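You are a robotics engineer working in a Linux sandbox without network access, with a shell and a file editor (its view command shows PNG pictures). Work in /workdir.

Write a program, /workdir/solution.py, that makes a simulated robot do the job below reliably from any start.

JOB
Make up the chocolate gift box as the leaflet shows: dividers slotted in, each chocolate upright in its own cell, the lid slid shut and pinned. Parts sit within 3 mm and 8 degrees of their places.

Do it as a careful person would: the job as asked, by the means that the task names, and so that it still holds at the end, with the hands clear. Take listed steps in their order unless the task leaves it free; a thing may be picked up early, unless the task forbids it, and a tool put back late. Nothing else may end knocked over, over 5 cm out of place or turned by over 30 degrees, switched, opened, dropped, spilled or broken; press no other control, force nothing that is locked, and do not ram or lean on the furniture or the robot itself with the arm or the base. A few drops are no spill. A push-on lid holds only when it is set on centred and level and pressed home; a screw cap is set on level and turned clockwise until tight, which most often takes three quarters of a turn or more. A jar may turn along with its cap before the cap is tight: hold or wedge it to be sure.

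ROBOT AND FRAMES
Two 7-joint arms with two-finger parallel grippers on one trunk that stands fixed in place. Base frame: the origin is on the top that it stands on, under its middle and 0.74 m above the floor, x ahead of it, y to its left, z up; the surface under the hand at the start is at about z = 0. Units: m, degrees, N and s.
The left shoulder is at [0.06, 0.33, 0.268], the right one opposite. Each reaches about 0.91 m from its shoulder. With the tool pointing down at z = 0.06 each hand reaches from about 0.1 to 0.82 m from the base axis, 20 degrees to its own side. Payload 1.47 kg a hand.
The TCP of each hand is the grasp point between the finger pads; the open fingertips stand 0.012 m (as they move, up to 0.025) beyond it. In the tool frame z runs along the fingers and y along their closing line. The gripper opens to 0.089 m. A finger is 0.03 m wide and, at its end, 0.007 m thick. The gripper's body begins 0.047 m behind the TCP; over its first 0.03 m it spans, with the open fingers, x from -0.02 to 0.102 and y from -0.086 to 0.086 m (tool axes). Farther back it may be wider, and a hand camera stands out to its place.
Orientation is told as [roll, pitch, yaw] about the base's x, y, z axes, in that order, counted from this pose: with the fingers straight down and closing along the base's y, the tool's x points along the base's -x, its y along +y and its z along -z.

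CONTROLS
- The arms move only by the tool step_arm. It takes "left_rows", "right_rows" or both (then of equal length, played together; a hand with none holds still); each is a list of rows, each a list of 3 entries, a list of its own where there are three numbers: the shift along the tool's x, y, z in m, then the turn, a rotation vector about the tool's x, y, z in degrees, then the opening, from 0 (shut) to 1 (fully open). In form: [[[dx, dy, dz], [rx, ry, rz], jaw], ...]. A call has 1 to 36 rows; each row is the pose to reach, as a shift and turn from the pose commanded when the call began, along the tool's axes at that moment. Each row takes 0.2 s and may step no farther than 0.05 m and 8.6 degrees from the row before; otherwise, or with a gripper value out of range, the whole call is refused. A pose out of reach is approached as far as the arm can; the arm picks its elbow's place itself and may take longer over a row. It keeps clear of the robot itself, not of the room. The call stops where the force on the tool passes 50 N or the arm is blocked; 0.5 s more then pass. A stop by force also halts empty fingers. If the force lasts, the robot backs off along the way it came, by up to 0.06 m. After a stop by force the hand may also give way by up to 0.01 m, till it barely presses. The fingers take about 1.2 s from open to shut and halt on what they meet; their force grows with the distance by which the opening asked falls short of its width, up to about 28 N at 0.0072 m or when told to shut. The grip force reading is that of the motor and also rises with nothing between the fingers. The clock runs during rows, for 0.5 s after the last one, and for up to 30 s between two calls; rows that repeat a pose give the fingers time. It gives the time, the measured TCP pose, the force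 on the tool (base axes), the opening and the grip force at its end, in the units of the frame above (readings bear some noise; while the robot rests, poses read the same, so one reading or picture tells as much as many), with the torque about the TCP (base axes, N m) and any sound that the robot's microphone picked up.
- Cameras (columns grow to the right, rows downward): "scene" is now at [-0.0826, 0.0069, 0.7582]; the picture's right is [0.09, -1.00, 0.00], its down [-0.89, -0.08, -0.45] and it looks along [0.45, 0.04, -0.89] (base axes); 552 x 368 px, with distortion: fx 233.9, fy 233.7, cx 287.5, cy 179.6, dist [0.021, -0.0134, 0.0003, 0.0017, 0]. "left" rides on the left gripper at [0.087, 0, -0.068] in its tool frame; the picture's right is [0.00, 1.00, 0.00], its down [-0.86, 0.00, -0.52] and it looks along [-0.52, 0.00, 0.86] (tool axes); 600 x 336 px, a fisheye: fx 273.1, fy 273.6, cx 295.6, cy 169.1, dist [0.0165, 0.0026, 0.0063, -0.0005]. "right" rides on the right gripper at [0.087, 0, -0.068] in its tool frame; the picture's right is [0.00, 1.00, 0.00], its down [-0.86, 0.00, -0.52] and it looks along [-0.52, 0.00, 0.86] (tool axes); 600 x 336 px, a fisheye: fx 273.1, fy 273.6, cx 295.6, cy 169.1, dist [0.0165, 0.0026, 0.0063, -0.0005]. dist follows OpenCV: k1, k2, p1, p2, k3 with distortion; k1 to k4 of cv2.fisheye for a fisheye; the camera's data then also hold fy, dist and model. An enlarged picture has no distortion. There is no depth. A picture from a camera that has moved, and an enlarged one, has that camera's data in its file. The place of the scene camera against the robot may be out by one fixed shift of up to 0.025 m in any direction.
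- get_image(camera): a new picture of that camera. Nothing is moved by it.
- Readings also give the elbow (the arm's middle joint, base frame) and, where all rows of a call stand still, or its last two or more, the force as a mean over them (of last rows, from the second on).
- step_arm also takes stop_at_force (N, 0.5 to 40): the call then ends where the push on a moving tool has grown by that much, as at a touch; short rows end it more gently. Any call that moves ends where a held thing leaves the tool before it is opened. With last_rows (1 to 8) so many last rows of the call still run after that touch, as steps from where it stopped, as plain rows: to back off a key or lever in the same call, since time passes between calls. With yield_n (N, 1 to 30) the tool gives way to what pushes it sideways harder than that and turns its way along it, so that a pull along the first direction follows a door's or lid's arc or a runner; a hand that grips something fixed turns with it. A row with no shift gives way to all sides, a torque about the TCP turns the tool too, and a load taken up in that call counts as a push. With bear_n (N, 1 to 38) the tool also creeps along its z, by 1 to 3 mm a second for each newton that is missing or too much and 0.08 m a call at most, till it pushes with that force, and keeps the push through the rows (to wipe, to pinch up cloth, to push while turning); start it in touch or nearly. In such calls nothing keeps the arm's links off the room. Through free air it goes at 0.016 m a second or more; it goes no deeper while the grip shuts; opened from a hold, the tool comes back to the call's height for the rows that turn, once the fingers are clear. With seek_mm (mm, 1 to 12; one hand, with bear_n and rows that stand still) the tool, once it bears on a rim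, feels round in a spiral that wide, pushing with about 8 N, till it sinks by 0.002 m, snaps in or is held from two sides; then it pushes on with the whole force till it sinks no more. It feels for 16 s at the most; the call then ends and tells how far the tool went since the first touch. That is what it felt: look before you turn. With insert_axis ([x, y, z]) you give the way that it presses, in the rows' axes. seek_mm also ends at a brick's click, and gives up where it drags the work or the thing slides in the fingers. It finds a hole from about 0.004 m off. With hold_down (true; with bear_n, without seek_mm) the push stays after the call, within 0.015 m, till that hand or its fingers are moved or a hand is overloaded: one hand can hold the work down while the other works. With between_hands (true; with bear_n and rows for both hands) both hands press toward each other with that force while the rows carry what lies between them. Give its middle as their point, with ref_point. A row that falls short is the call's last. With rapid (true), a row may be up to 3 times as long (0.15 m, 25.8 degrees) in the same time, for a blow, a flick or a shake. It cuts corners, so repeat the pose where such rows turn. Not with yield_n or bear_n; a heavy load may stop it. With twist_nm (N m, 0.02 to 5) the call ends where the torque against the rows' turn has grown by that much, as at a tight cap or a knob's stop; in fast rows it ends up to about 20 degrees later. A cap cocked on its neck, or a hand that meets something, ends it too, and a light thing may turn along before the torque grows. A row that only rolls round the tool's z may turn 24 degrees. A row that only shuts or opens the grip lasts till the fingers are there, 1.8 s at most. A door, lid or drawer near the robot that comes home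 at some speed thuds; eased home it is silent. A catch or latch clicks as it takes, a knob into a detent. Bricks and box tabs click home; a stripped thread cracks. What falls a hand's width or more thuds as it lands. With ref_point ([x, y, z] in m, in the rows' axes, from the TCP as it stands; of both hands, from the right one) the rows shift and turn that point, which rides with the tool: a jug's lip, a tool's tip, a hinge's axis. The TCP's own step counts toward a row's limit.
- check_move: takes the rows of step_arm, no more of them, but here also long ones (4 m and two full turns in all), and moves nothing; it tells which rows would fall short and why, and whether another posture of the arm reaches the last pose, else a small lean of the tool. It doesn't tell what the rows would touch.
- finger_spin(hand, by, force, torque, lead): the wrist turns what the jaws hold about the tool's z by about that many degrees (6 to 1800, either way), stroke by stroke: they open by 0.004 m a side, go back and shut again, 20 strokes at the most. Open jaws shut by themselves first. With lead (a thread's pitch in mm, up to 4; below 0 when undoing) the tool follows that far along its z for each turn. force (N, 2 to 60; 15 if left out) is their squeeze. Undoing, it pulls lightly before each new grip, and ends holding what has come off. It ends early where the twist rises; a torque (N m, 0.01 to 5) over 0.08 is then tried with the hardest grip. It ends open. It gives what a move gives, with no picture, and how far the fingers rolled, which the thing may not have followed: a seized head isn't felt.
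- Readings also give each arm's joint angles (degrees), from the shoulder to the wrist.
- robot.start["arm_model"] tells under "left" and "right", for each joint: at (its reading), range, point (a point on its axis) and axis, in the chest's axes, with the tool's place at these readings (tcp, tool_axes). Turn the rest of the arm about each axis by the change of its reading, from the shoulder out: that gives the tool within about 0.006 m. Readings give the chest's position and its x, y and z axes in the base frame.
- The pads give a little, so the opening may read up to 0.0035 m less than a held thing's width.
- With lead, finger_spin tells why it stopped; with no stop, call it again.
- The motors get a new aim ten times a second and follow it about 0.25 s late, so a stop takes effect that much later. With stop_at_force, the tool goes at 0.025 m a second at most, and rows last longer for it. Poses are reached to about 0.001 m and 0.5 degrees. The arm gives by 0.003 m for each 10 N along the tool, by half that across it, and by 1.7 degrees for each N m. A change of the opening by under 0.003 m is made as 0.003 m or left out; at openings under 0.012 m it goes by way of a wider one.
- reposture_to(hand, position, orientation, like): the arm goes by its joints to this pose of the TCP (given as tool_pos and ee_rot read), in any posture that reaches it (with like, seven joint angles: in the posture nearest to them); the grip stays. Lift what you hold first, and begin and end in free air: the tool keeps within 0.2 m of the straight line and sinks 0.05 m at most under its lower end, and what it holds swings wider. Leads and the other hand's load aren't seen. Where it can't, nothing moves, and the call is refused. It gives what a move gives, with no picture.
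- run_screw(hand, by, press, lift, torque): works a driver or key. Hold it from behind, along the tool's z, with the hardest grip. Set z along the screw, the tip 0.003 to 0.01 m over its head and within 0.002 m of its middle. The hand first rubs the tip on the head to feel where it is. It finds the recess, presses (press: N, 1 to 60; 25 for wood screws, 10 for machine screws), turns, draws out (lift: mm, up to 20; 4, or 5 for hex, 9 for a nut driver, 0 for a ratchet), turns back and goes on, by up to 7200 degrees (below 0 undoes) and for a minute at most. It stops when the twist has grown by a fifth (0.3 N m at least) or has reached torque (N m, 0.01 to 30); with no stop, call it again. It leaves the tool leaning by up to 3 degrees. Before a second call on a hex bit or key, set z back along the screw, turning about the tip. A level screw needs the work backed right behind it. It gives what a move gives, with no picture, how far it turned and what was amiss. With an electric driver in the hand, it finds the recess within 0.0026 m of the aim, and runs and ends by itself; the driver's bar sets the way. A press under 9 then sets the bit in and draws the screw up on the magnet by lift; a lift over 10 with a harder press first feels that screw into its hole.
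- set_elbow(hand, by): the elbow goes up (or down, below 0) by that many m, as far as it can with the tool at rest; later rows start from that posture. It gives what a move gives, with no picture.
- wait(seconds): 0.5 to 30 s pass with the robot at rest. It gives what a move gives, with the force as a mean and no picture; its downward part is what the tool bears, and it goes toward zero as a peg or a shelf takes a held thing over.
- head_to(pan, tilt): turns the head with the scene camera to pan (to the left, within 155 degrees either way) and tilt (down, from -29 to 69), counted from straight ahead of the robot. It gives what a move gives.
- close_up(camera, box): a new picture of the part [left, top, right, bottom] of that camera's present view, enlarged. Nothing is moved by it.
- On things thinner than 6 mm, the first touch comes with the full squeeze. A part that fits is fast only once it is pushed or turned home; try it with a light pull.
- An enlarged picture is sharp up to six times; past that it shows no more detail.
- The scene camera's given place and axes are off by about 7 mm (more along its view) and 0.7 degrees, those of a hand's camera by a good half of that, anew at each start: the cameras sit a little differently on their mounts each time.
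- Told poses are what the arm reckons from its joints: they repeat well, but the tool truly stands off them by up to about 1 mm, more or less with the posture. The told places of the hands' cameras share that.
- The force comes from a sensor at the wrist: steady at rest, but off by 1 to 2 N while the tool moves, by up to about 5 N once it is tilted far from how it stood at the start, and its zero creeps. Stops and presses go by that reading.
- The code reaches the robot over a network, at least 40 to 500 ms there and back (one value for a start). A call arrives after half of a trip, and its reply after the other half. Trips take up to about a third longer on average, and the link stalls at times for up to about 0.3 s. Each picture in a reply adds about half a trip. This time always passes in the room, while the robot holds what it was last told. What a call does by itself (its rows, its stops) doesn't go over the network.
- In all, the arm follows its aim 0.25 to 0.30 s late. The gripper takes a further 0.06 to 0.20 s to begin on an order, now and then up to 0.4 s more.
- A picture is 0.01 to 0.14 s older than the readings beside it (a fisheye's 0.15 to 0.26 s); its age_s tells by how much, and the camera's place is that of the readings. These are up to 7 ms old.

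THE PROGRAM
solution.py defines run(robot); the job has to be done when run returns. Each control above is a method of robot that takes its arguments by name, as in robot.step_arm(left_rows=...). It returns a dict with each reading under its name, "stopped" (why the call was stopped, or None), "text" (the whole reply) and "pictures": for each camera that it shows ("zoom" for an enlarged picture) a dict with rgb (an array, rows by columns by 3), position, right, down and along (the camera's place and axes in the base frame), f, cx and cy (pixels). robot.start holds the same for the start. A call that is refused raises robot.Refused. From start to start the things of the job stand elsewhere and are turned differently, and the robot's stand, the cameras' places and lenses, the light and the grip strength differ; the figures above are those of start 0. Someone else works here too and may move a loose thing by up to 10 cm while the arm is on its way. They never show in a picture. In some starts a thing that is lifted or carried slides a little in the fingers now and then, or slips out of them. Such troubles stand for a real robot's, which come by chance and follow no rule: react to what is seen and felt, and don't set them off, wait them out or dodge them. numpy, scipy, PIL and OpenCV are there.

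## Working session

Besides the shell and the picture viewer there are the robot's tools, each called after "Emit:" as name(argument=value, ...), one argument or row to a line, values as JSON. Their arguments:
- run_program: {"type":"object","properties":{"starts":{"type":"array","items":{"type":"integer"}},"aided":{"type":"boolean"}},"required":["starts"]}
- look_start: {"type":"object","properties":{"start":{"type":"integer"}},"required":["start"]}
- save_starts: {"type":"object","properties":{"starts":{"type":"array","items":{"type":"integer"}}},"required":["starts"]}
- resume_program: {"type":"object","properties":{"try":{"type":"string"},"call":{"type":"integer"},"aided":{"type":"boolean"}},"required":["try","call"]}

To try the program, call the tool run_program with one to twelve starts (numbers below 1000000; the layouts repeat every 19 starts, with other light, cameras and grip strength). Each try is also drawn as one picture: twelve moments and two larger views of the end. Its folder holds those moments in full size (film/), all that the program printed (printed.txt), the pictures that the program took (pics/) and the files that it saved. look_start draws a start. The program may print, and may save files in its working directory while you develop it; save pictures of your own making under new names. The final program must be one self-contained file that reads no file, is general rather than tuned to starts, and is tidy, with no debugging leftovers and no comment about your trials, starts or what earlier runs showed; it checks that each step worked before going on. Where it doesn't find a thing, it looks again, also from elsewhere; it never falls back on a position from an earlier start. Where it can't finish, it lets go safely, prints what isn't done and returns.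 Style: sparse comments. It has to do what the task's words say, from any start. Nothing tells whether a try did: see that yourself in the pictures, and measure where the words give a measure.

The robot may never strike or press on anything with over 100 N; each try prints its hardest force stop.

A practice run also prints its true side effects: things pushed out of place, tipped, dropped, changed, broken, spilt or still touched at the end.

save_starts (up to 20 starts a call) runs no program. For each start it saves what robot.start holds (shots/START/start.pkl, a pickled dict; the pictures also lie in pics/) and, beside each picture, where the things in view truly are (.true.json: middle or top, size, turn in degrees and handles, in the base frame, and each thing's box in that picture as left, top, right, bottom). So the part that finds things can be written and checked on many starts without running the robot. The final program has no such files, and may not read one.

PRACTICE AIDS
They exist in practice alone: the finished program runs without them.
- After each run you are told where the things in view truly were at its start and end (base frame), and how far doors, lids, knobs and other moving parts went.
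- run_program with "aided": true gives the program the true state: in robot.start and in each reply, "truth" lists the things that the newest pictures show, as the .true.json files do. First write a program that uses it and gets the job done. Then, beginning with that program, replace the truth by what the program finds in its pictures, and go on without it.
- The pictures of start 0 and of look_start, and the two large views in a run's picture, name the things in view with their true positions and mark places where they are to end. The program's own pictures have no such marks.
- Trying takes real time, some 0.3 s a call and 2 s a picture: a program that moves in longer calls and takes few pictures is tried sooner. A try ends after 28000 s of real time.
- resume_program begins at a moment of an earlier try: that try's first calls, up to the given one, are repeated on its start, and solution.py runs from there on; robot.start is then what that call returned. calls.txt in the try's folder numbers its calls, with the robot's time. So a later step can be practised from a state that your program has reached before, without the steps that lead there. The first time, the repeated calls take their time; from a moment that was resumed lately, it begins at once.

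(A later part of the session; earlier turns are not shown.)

```bash
cd /workdir && ls && wc -l src/*
```

```text
__pycache__
build.sh
choc.py
dev.py
ed.py
lg.sh
lib.py
m1.py
m2.py
m3.py
m4.py
m5.py
m6.py
m7.py
m8.py
m9.py
mont.py
off.py
pics
runs
sb.sh
sheet.py
shots
solution.py
src
st.py
start0
subs.py
tl.sh
tmp
truth.py
vt.py
vw.py
   129 src/10_head.py
   142 src/15_shapes.py
    95 src/17_things.py
   195 src/20_arm.py
   187 src/30_vision.py
    93 src/35_round.py
    86 src/37_boards.py
   217 src/40_plan.py
   194 src/50_find.py
   258 src/60_handle.py
   465 src/70_job.py
    30 src/base0.py
    39 src/dbg0.py
    27 src/e1.py
    23 src/e10.py
    28 src/e11.py
    25 src/e12.py
    19 src/e13.py
     3 src/e14.py
    39 src/e2.py
    32 src/e3.py
    17 src/e4.py
    27 src/e5.py
     8 src/e6.py
    13 src/e7.py
    20 src/e8.py
    11 src/e9.py
     1 src/subs.py
  2423 total
```

```bash
cd /workdir && cat src/70_job.py
```

```text
# ---------------------------------------------------------------- the job

# The fingertips stay above the dividers, at this height.
TIP_LEVEL = 25.9 * MM


def turns_of(T, step):
    return np.array([T @ flat_pose(0, 0, yaw) for yaw in range(0, 360, step)])


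def wall_clearance(poses, gap):
    """How far the fingers stay from the box at these tool poses in its frame."""
    points = hand_points(round(gap, 3))[0]
    points = carried(poses, points[points[:, 2] > 0])[:, :, None]
    return norm(points - np.clip(points, *BOX.shape.blocks.swapaxes(0, 1))).min((1, 2))


def wall_costs(poses, gap, ample):
    clearance = wall_clearance(poses, gap)
    return np.where(clearance > 0.3 * MM, np.maximum(0, ample - clearance) / MM, np.inf)


def cell_poses(place, held, width):
    """Tool poses in the box's frame for letting a chocolate go above its place, and their costs."""
    poses = turns_of(place, 5) @ inv(held)
    poses[:, 2, 3] = TIP_LEVEL + fingertip(width)
    return poses, wall_costs(poses, width + 2 * MM, 5 * MM)


def rail_grips():
    grips = Grips((0, 0, 43.7 * MM), 6.85 * MM, (0, 180), depths=(5,))
    grips.poses = np.concatenate([flat_pose(*rail) @ grips.poses for rail in ((0, 0.072, 0), (0, -0.072, 0), (-0.0766, 0, 90))])
    grips.costs = np.zeros(len(grips.poses))
    return grips


def righting_grips(thing):
    """Grips by which a chocolate can be stood up, then any."""
    grips = Grips(-3 * MM * Z, 2 * thing.shape.radius, range(0, 360, 15), range(-180, 180, 5), (0, -5, 5, -9, 9), (4, 7))
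    lean = np.clip(grips.lean, -35, 60)
    fall = (15 + grips.aside * np.sign(lean)) * np.sin(np.radians(abs(lean))) + grips.depth * np.cos(np.radians(lean)) - 8
    grips.costs = abs(grips.lean - lean) / 5 + np.maximum(fall, 0) / 3 + abs(grips.aside) / 10 + abs(lean) / 60 - grips.depth / 6
    yield grips
    yield from plain_grips(thing)


MIDDLE_GRIPS = Grips((0, 0, 0), 3 * MM, (0, 180), range(-30, 31, 10), (0,), (1.3, 0, -2, -4, -6))
MIDDLE_GRIPS.costs = abs(MIDDLE_GRIPS.lean) / 3 - MIDDLE_GRIPS.depth


def off_middle(grips):
    """How far from a divider's middle the fingertips are in these grips."""
    return abs(grips[..., 0, 3] + fingertip(0) * grips[..., 0, 2])


def fallen_grips(divider):
    """Grips from above all along a divider: best in the middle if it stands upright, else near an end."""
    roll = 90 * round(roll_of(divider.T) / 90)
    width, depths = (19.7 * MM, (1.3, 0.4, -0.5, -1.3)) if roll % 180 else (3 * MM, (1.3, -2, -5))
    grips, points = Grips((0, 0, 0), width, (0, 180), range(-40, 41, 10), (0, -15, 15), depths), grid(range(-72, 73, 8))
    grips.poses = np.concatenate([pose(point, rot(-roll * X)) @ grips.poses for point in points])
    out = off_middle(grips.poses) / MM
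    grips.costs = np.tile(abs(grips.lean) / 4 - grips.depth, len(points))
    grips.costs += np.where(out > 44, abs(out - 56) / 8, 12) if roll else np.where(out < 4, 0, 12 + out / 20)
    return grips


class Job(Handler):
    def __init__(self, robot):
        super().__init__(robot)
        self.done, self.to_do = [], list(STEPS)
        self.attempt = 0

    def contents(self):
        return [Thing(BAR if kind is LID else kind, self.box.T @ place) for kind, place in self.done]

    def loose(self, kind):
        """The thing of this kind that lies most freely, or another one after two attempts."""
        things = sorted(self.room.all(kind), key=lambda t: sum(self.room.headroom(t.middle[None], r, [t])[0] < 0 for r in (0.02, 0.03, 0.04)))
        if not things:
            raise Setback(f"no {kind.name} is to be seen")
        return things[self.attempt // 2 % len(things)]

    def look_twice(self):
        """Looks closely where the survey shows too many of a kind, and behind the large things if it shows too few."""
        surplus = {kind: len(self.room.all(kind)) - sum(step[0] is kind for step in self.to_do) for kind in SMALL}
        doubtful = [kind for kind in SMALL if surplus[kind] > 0] + [BOX, RACK, HOLDER, LID, SLAB] * (min(surplus.values()) < 0)
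        for thing in self.room.all(*doubtful):
            with contextlib.suppress(NoWay):
                self.views.append(self.look_down_on(thing, 0.08 if thing.kind in SMALL else 0.18))
        if doubtful:
            note("LOOK TWICE", {k.name: v for k, v in surplus.items() if v})
            self.take_stock()

    def free_hands(self):
        for hand in self.hands:
            if hand.T[2, 3] < 0.09:
                self.lift(hand)
        for hand in self.hands:
            if hand.load and hand.load.kind is LID:
                self.put_back(hand)
            elif hand.load:
                self.set_down(hand)

    def get_ready(self):
        """Frees the hands and finds everything anew."""
        self.free_hands()
        if self.left.table_tint is None:
            self.find_table()
        self.survey()
        for hand in (self.left, self.right):
            if not hand.calibrated:
                self.calibrate(hand)
                self.take_stock()
        self.look_twice()
        self.with_either_hand(self.box, self.find_box)
        self.room.things += [thing for thing in self.contents() if thing.kind is BAR]

    def make_room(self):
        """Draws the box aside if the hands cannot get at all its cells or the lid's way into it is not free."""
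        room, box = self.room, self.box
        way = np.concatenate([LID.shape.points + by for by in grid((80, 155), zs=[LEDGE / MM])])

        def roomy(T, spare):
            apart = min(norm((T[:3, 3] - hand.chain.shoulder)[:2]) for hand in self.hands)
            return apart > 0.245 + spare and room.headroom(apply(T, way), spare, room.all(BOX, *SMALL)).min() > 0

        def unhindered(T):
            return room.headroom(carried(np.array(between(box.T, T, 0.01)), BOX.shape.points) + 5 * MM * Z, 3 * MM, [box]).min() > 0

        if roomy(box.T, 10 * MM):
            return
        moves = sorted(itertools.product(range(-100, 101, 5), range(-100, 101, 5), range(-12, 13, 4)), key=lambda m: norm(np.multiply(m, (1, 1, 4))))
        places = (box.T @ flat_pose(x * MM, y * MM, yaw) for x, y, yaw in moves)
        place = next((T for T in places if roomy(T, 18 * MM) and unhindered(T)), None)
        if place is not None:
            with contextlib.suppress(NoWay):
                self.drag(box, rail_grips(), place, 7 * MM)
                self.with_either_hand(box, self.find_box)

    def sight_load(self, hand, views, spread, **how):
        """Measures the held thing and the box in the same pictures; returns the thing."""
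        held = Thing(hand.load.kind, hand.T @ hand.load.T)
        self.refit(views, held, spread, screens_of([self.box]), **how)
        self.refit(views, self.box, screens=screens_of([held, *self.contents()][held.kind is LID:]))
        hand.load.T = inv(hand.T) @ held.T
        check(held)
        return held

    # Dividers

    def read_rack(self):
        """Notes which dividers stand in the rack's slots; returns the picture of it."""
        rack = self.loose(RACK)
        view = self.look_down_on(rack, 0.13)
        rack.T = self.spot([view], RACK, range(0, 180, 5), rack.middle)[0].T
        self.refit([view], rack, ON_TABLE)
        self.room.forget(self.room.all(RACK_FULL, *DIVIDERS))
        self.room.things += filter(None, (divider_in(view, rack.T @ slot) for slot in SLOTS))
        note("slot ", [t.kind.name for t in self.room.all(*DIVIDERS)])
        return view

    def fallen_divider(self, kind, rack_view):
        """Finds a divider that is neither in the rack nor in its place."""
        room, hand, rack = self.room, rack_view.hand, self.loose(RACK)
        known = room.all(BOX, RACK, HOLDER, LEAFLET, *DIVIDERS) + [Thing(BAR, lid.T) for lid in room.all(LID)] + self.contents()

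        def from_beside(T, radius, distance, turn):
            return self.look(hand, T[:3, 3], radius, distance, (30, 20), lambda _, side: abs(wrap(side - heading(T[:3, 0]) - turn)) / 15)

        T, _ = find_stray([*self.views, rack_view, from_beside(rack.T, 0.2, 0.32, 90 * (-1) ** self.attempt)], kind, known)
        hand = self.hands_for(T[:3, 3])[0]
        views = [self.look(hand, T[:3, 3], 0.12, 0.25, (0, 10)), *(from_beside(T, 0.12, 0.25, turn) for turn in (90, -90))]
        T, share = find_stray(views, kind, known)
        note("FALLEN", mm(T)[:3], "roll %.0f share %.2f" % (roll_of(T), share))
        if share < 0.55:
            raise Setback(f"the {kind.name} is nowhere to be seen")
        # The fingers will set a slight roll right; and the survey may have taken bits of it for small things.
        divider = Thing(kind, T @ pose(axes=rot(-np.clip(wrap(roll_of(T), 90), -15, 15) * X)))
        room.forget(thing for thing in room.all(*SMALL) if norm((apply(T, grid(range(-65, 66, 5))) - thing.middle)[:, :2]).min() < 15 * MM)
        room.things.append(divider)
        check(divider)
        return divider

    def take_fallen(self, divider):
        grips = fallen_grips(divider)
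        upright, flat = abs(roll_of(divider.T)) < 45, grips.width > 5 * MM
        hand, grip = self.approach(divider, grips, (7 if flat else 14) * MM)
        self.grasp(hand, divider, grip @ pose(flat * MM * Z), grips.width, 4.5 * MM)
        if upright and off_middle(grip) < 4 * MM:
            return hand
        if not upright and off_middle(grip) > 44 * MM:
            return self.hand_over(hand, MIDDLE_GRIPS.poses[MIDDLE_GRIPS.costs.argmin()])
        raise Setback(f"the {divider.kind.name} has to be taken anew where there is more room")

    def take_divider(self, kind, places):
        view = self.read_rack()
        if len(self.room.all(kind)) < sum(step[0] is kind for step in self.to_do) and (self.attempt < 3 or not self.room.all(kind)):
            return self.take_fallen(self.fallen_divider(kind, view))
        divider = self.room.all(kind)[self.attempt // 2 % len(self.room.all(kind))]
        hand, grip = self.approach(divider, MIDDLE_GRIPS, 17 * MM, [self.box.T @ places])
        view = hand.picture(np.array([0, -0.2, 1]), 25)
        self.refit([view], divider, STANDING, screens_of(self.room.all(RACK)), 1.5 * MM, grid(range(-2, 3)))
        self.grasp(hand, divider, grip, MIDDLE_GRIPS.width, MIDDLE_GRIPS.width)
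        return hand

    def slot_divider(self, kind, place):
        places = turns_of(place, 180)
        hand = self.take_divider(kind, places)
        place = places[self.reach(hand, self.box.T @ places @ inv(hand.load.T), above=0.065)]
        hand.rest()

        def sight(end_in_view=True):
            view = hand.picture(np.array([0, -0.03, 1]), 33)
            held = Thing(kind, fit_edges([view], kind.shape, hand.T @ hand.load.T, PINCHED, MM)[0])
            if end_in_view and norm(slide := slide_of(view, held)) > 1.8 * MM:
                note("  SLIDE", slide[0] * 1e3)
                hand.load.T = inv(hand.T) @ held.T @ pose(slide)
            held = self.sight_load(hand, [view], PINCHED, reach=MM, shifts=grid((0, -1, 1), zs=(0, -2, -4)) if end_in_view else grid())
            note("  rel", mm(inv(self.box.T @ place) @ held.T))
            return moved_with(hand.T, held.T, self.box.T @ place)

        hand.move(shifted(sight(), 0.048 * Z), step=0.004, stop_at_force=3)
        goal = sight()
        for k in range(8):
            left = hand.T[2, 3] - goal[2, 3]
            if k % 2:
                here = hand.T
                hand.move(*[turned(shifted(here, (0.7 + 0.15 * k) * MM * toward(a) - MM * Z), 0.3 * math.sin(a / 35) * Z, here[:3, 3])
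                            for a in range(0, 720, 45)], here)
                goal = shifted(here, -left * Z)
            else:
                left += 2 * MM * (k > 0)
                hand.move(shifted(goal, left * Z))
            heights = np.r_[np.arange(left, min(left - 4 * MM, 0.029), -MM), np.arange(min(left - 4 * MM, 0.029), -4 * MM, -1.5 * MM)]
            hand.move(*[shifted(goal, h * Z) for h in heights], stop_at_force=3)
            note("down", k, "left %.1f" % ((hand.T[2, 3] - goal[2, 3]) / MM))
            if hand.T[2, 3] - goal[2, 3] < min(3 + 3 * k, 12) * MM:
                self.let_go(hand, 8 * MM)
                return hand
            goal = sight(hand.T[2, 3] - goal[2, 3] > 0.028)
        raise Setback(f"the {kind.name} does not go into its slots")

    def seat_divider(self, hand, divider, place):
        """Presses down on the half of a divider that stands higher."""
        top = max(apply(divider.T, grid((-45, 45), zs=(9.85,))), key=lambda point: point[2])
        self.push(hand, top + 5 * MM * Z, (0.022 - top[2] - 5 * MM) * Z, heading(divider.T[:3, 0]) + np.array([0, 180]), 8)

    # Chocolates

    def packing_grips(self, thing, place):
        """For each hand, the grips by which it can put a chocolate straight into its cell."""
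        shape, z = thing.shape, HOLDS[thing.kind] - WAIST
        width = 2 * max(np.interp(z, shape.z, shape.r), shape.r[shape.z > z].max())
        for hand in self.hands_for(thing.middle) * (thing.tilt < 35):
            grips = Grips(z * Z, width, range(0, 360, 10), (0,), (0, -3, 3, -7, 7, -10, 10))
            grips.hand = hand
            for k, aside in enumerate(grips.aside[:7]):
                poses, costs = cell_poses(place, inv(grips.poses[k]), width)
                fine = np.isfinite(costs)
                reached = np.isfinite(self.postures(hand, self.box.T @ poses[fine])[:, 0])
                grips.costs[grips.aside == aside] = abs(aside) / 4 + min(costs[fine][reached], default=np.inf)
            yield grips

    def pack_chocolate(self, kind, place):
        steady = math.degrees(math.atan2(kind.shape.r[0], WAIST)) - 12
        hand = self.take_upright(self.loose(kind), lambda thing: self.packing_grips(thing, place), righting_grips,
                                 lambda tilt: tilt / 5 if tilt < steady else 12 + abs(tilt - 100) / 10)
        poses, costs = cell_poses(place, hand.load.T, hand.opening)
        goal = poses[self.reach(hand, self.box.T @ poses, costs, HOVER)]
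        hand.rest()
        self.sight_load(hand, [hand.picture(np.array([0, 0.05, 1]), 33)], (2 * MM, 2 * MM, 0.7 * MM, 2, 2, 0.01))
        miss = (place - goal @ hand.load.T)[:3, 3] * (1, 1, 0) + MISPLACE()
        goals = np.array([shifted(goal, share * miss) for share in np.linspace(1, 0, 6)])
        goal = goals[np.minimum(wall_clearance(goals, hand.opening + 2 * MM), 0.3 * MM).argmax()]
        note("  miss", miss * 1e3, "clear", wall_clearance(goal[None], hand.opening + 2 * MM) * 1e3)
        left = self.lower(hand, self.box.T @ goal, 0.035, 2)
        note("  left", round(left * 1e3, 1), mm(inv(self.box.T @ place) @ hand.T @ hand.load.T)[:3])
        if left > 5 * MM:
            raise Setback(f"the {kind.name} does not go into its cell")
        self.let_go(hand, 2 * MM)
        return hand

    def centre_chocolate(self, hand, thing, place):
        """Pinches a chocolate's top and draws it to the middle of its cell."""
        z = TIP_LEVEL - place[2, 3]
        grips = Grips(z * Z, 2 * np.interp(z, thing.shape.z, thing.shape.r), range(0, 360, 15), (0,), range(-12, 13, 2))
        miss = (inv(self.box.T) @ thing.T - place)[:3, 3] * (1, 1, 0)
        poses, gap = shifted(place, miss) @ grips.poses, grips.width + 3 * MM
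        costs = wall_costs(poses, gap, 2 * MM) + wall_costs(place @ grips.poses, gap, 2 * MM) + (grips.aside / 8) ** 2
        k = self.reach(hand, self.box.T @ poses, costs - 2 * abs(poses[:, :3, 1] @ unit(miss)), HOVER, gap)
        if self.lower(hand, self.box.T @ poses[k], 0.025, 2) < 3 * MM:
            hand.jaws(grips.width - 6 * MM, dwell=3)
            note("pinch", thing.kind.name, grips.aside[k], miss @ poses[k][:3, :3] * 1e3, round(grips.width, 4), hand.opening, hand.squeeze, hand.force)
            hand.move(self.box.T @ place @ grips.poses[k], step=MM)
            note("  drawn", hand.opening, hand.squeeze, hand.force)
            hand.jaws(gap, dwell=3)
        self.lift(hand)

    # Lid and pin

    def take_lid(self, place):
        self.room.forget(self.room.all(RACK_FULL))
        lid = self.loose(LID)
        view = self.look_down_on(lid, 0.14)
        lid.T = self.spot([view], LID, range(0, 360, 4), lid.middle)[0].T
        along = heading(lid.T[:3, 1])
        views = [view, self.look(view.hand, lid.middle, 0.12, 0.25, (30, 20), lambda _, side: abs(wrap(side - along, 180)) / 15)]
        # One that has been dropped may lean on something.
        lid.T, _ = best_of(fit_edges(views, LID.shape, lid.T @ turned(np.eye(4), pitch * Y, (PIN_X, 0, 0.015)), (3 * MM, 3 * MM, 3 * MM, 1, 3, 2))
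                           for pitch in range(-8, 33, 4))
        note("LID", mm(lid.T), round(_, 2))
        if lid.tilt < 1.5:
            lid.T = flat_pose(*lid.T[:2, 3], heading(lid.T[:3, 0]))
        self.refit(views, lid, ON_TABLE)
        check(lid)
        grips = Grips((PIN_X, 0, 4 * MM), 11.1 * MM, (90, 270), range(-30, 31, 5), (0,), np.arange(0, -8, -1.3))
        grips.costs = abs(grips.lean) / 3 - grips.depth + np.where(15 * np.sin(np.radians(abs(grips.lean))) + grips.depth < 0.1, 0, np.inf)
        hand, grip = self.approach(lid, grips, 14 * MM, [[self.box.T @ shifted(place, by)] for by in grid((0, 152), zs=(0, 30))])
        self.refit([hand.picture(np.array([0, -0.1, 1]), 33)], lid, STANDING)
        self.grasp(hand, lid, grip, grips.width, grips.width)
        return hand

    def slide_lid(self, kind, place):
        """Sets the lid's front edge on the ledge in the mouth of the grooves and pushes it home."""
        hand = self.take_lid(place)
        load = hand.load

        def at(out, up=0, dip=0, aside=0):
            lid = shifted(place, np.array([out, aside, up]) * MM)
            return self.box.T @ turned(lid, -dip * Y, apply(lid, -0.0755 * X)) @ inv(load.T)

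        def sight():
            views = [hand.picture_of(apply(hand.T @ load.T, x * X), 0.09) for x in (0.05, -0.09)]
            self.sight_load(hand, views, (MM, MM, MM, 0.5, 1, 0.5), shifts=grid(ys=(0, -4, 4), zs=(0, -4)))

        self.reach(hand, [at(149, 0, 2)], above=0.03)
        hand.rest()
        for aside in (0, 1.2, -1.2, 2.4, -2.4):
            sight()
            hand.move(at(149, 9, 2, aside), step=0.005)
            if self.lower(hand, at(149, -1, 2, aside), force=2) < 3.5 * MM:
                break
            hand.move(at(149, 9, 2, aside))
        else:
            raise Setback("the lid does not come down on its ledge")
        way = [(140, -0.5, 2), (125, 0, 1), (100,), (80,), (60,)]
        for k, stage in enumerate(way):
            before = self.box.middle
            stuck = hand.move(at(*stage), step=0.004, stop_at_force=8)
            view = hand.picture_of(apply(self.box.T, (0.04, 0, 0.04)), 0.09)
            self.refit([view], self.box, screens=screens_of([Thing(BAR, hand.T @ load.T), *self.contents()]),
                       shifts=grid(range(-24, 1, 4)), least=0)
            note("lid", stage[0], hand.force, mm(inv(self.box.T @ place) @ hand.T @ load.T))
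            if stuck or norm(self.box.middle - before) > 6 * MM:
                hand.move(*[at(*stage) for stage in way[k::-1]], at(155, 0, 2), step=0.005, stop_at_force=15)
                raise Setback("the lid sticks in its grooves")
        # Loose between the fingers, the lid finds its own height.
        hand.load = None
        hand.jaws(hand.opening + 5 * MM, dwell=3)
        hand.move(at(-4), step=0.004, stop_at_force=8)
        note("lid home", hand.force, hand.opening)
        self.let_go(hand, 6 * MM)
        self.room.things.append(Thing(BAR, self.box.T @ place))
        return hand

    def push_lid(self, hand, lid, place):
        out = offset(self.box.T @ place, lid.T)[0]
        self.push(hand, apply(lid.T, (0.091, 0, 0.012)), -(out + 6 * MM) * lid.T[:3, 0], heading(lid.T[:3, 1]) + np.array([0, 180]), 8)

    def set_pin(self, kind, place):
        grips = Grips(-2 * MM * Z, 18 * MM, range(0, 360, 15), range(-35, 21, 5), (0, -4, 4, -7, 7, -10, 10), (3, 5))
        grips.costs = abs(grips.lean) / 30 + abs(grips.aside) / 5 - grips.depth / 3
        hand = self.take_upright(self.loose(PIN), lambda pin: [grips], plain_grips, lambda tilt: abs(tilt - 78) / 5)
        places = turns_of(shifted(place, 9 * MM * Z), 10)
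        poses = self.box.T @ places @ inv(hand.load.T)
        place = places[self.reach(hand, poses, self.crowding(poses, hand.opening + 8 * MM), 0.04)]
        hand.rest()
        held = self.sight_load(hand, [hand.picture(Z, 33)], (2 * MM, 2 * MM, 0.7 * MM, 4, 4, 0.01))
        goal = moved_with(hand.T, held.T, self.box.T @ place)
        for aside in grid((0, 2.5, -2.5, 5, -5)):
            trial = shifted(goal, rot(heading(goal[:3, 0]) * Z) @ aside)
            hand.move(shifted(trial, 0.028 * Z), step=0.01)
            left = self.lower(hand, trial, 0.03)
            note("pin left", round(left * 1e3, 1), hand.force)
            if left < 5 * MM:
                self.let_go(hand, 8 * MM)
                return hand
            hand.move(shifted(trial, 0.028 * Z), step=0.01)
        raise Setback("the pin does not go into its hole")

    def press_pin(self, hand, pin, place):
        self.push(hand, apply(pin.T, 0.012 * Z), (place[2, 3] - pin.T[2, 3] - 7 * MM) * Z, range(0, 360, 15), 8)

    # The steps

    def measure(self, hand, kind, place):
        """The part as it sits at its place in the box, or None if it is not there."""
        diagonal = heading(self.box.T[:3, 0]) + 45
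        target = apply(self.box.T, place[:3, 3] * (0.5, 0.5, 1) + 0.04 * X * (kind is LID))
        views = []
        for _ in range(2):
            views.append(self.look(hand, target, 0.105, 0.22, (20, 12), lambda eye, side: abs(wrap(side - diagonal, 90)) / 10
                                   + sum(40 * (0.15 - norm(eye - view.eye)) for view in views)))
        part = Thing(BAR if kind is LID else kind, self.box.T @ place)
        self.refit(views, self.box, screens=screens_of([part, *self.contents()]), shifts=grid((0, -4, 4), (0, -4, 4)))
        part.T = self.box.T @ place
        if kind in DIVIDERS:
            spread, shifts = (0.5 * MM, 0.5 * MM, 2 * MM, 2, 3, 0.3), grid(zs=range(0, 21, 3))
        elif kind is LID:
            spread, shifts = (3 * MM, MM, 0.5 * MM, 0.3, 0.3, 0.3), grid(range(0, 61, 3))
        elif kind is PIN:
            spread, shifts = (MM, MM, 3 * MM, 2, 2, 0.01), grid(zs=range(0, 16, 3))
        else:
            spread, shifts = (3 * MM, 3 * MM, 0.3 * MM, 1, 1, 0.01), grid(range(-6, 7, 3), range(-6, 7, 3))
        least = 0.44 if kind in SMALL else 0.78 if kind is LID else 0.55
        with contextlib.suppress(Setback):
            self.refit(views, part, spread, screens_of([self.box, *self.contents()]), 2.5 * MM, shifts, least)
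            note("CHECK", kind.name, mm(inv(self.box.T @ place) @ part.T))
            check(part)
            return part
        return None

    def settle(self, hand, kind, place):
        """Tells whether the part is in the box, and nudges it to its place if it is a little off."""
        nudge = {LONG: self.seat_divider, SHORT: self.seat_divider, LID: self.push_lid, PIN: self.press_pin}.get(kind, self.centre_chocolate)
        for allowed in (1.8, 1.8, 2.2, 2.6, 3):
            part = self.measure(hand, kind, place)
            if part is None:
                return False
            ends = grid((-60, 60)) if kind in DIVIDERS else grid()
            if norm(apply(part.T, ends) - apply(self.box.T @ place, ends)).max() < allowed * MM:
                return True
            nudge(hand, part, place)
        raise Setback(f"the {kind.name} does not sit in its place")

    def add(self, kind, place):
        put_in = {LONG: self.slot_divider, SHORT: self.slot_divider, LID: self.slide_lid, PIN: self.set_pin}.get(kind, self.pack_chocolate)
        if self.attempt or not self.done:
            self.get_ready()
        if self.attempt and self.settle(self.hands[self.attempt % 2], kind, place):
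            return
        if kind is not PIN:
            self.make_room()
        if not self.settle(put_in(kind, place), kind, place):
            raise Setback(f"the {kind.name} is not to be seen in its place")

    def work(self):
        while self.to_do and self.attempt < 8:
            try:
                note("STEP", self.to_do[0][0].name, mm(self.to_do[0][1])[:2])
                self.add(*self.to_do[0])
                self.done.append(self.to_do.pop(0))
                self.attempt = 0
            except (Setback, self.robot.Refused) as setback:
                note("SETBACK", setback)
                self.attempt += 1
        with contextlib.suppress(Setback):
            self.free_hands()
        for hand in self.hands:
            with contextlib.suppress(Setback):
                if hand.load:
                    self.lower(hand, shifted(hand.aim, -hand.aim[2, 3] * Z), 1.0)
                    self.let_go(hand, 10 * MM)
                self.park(hand)
```

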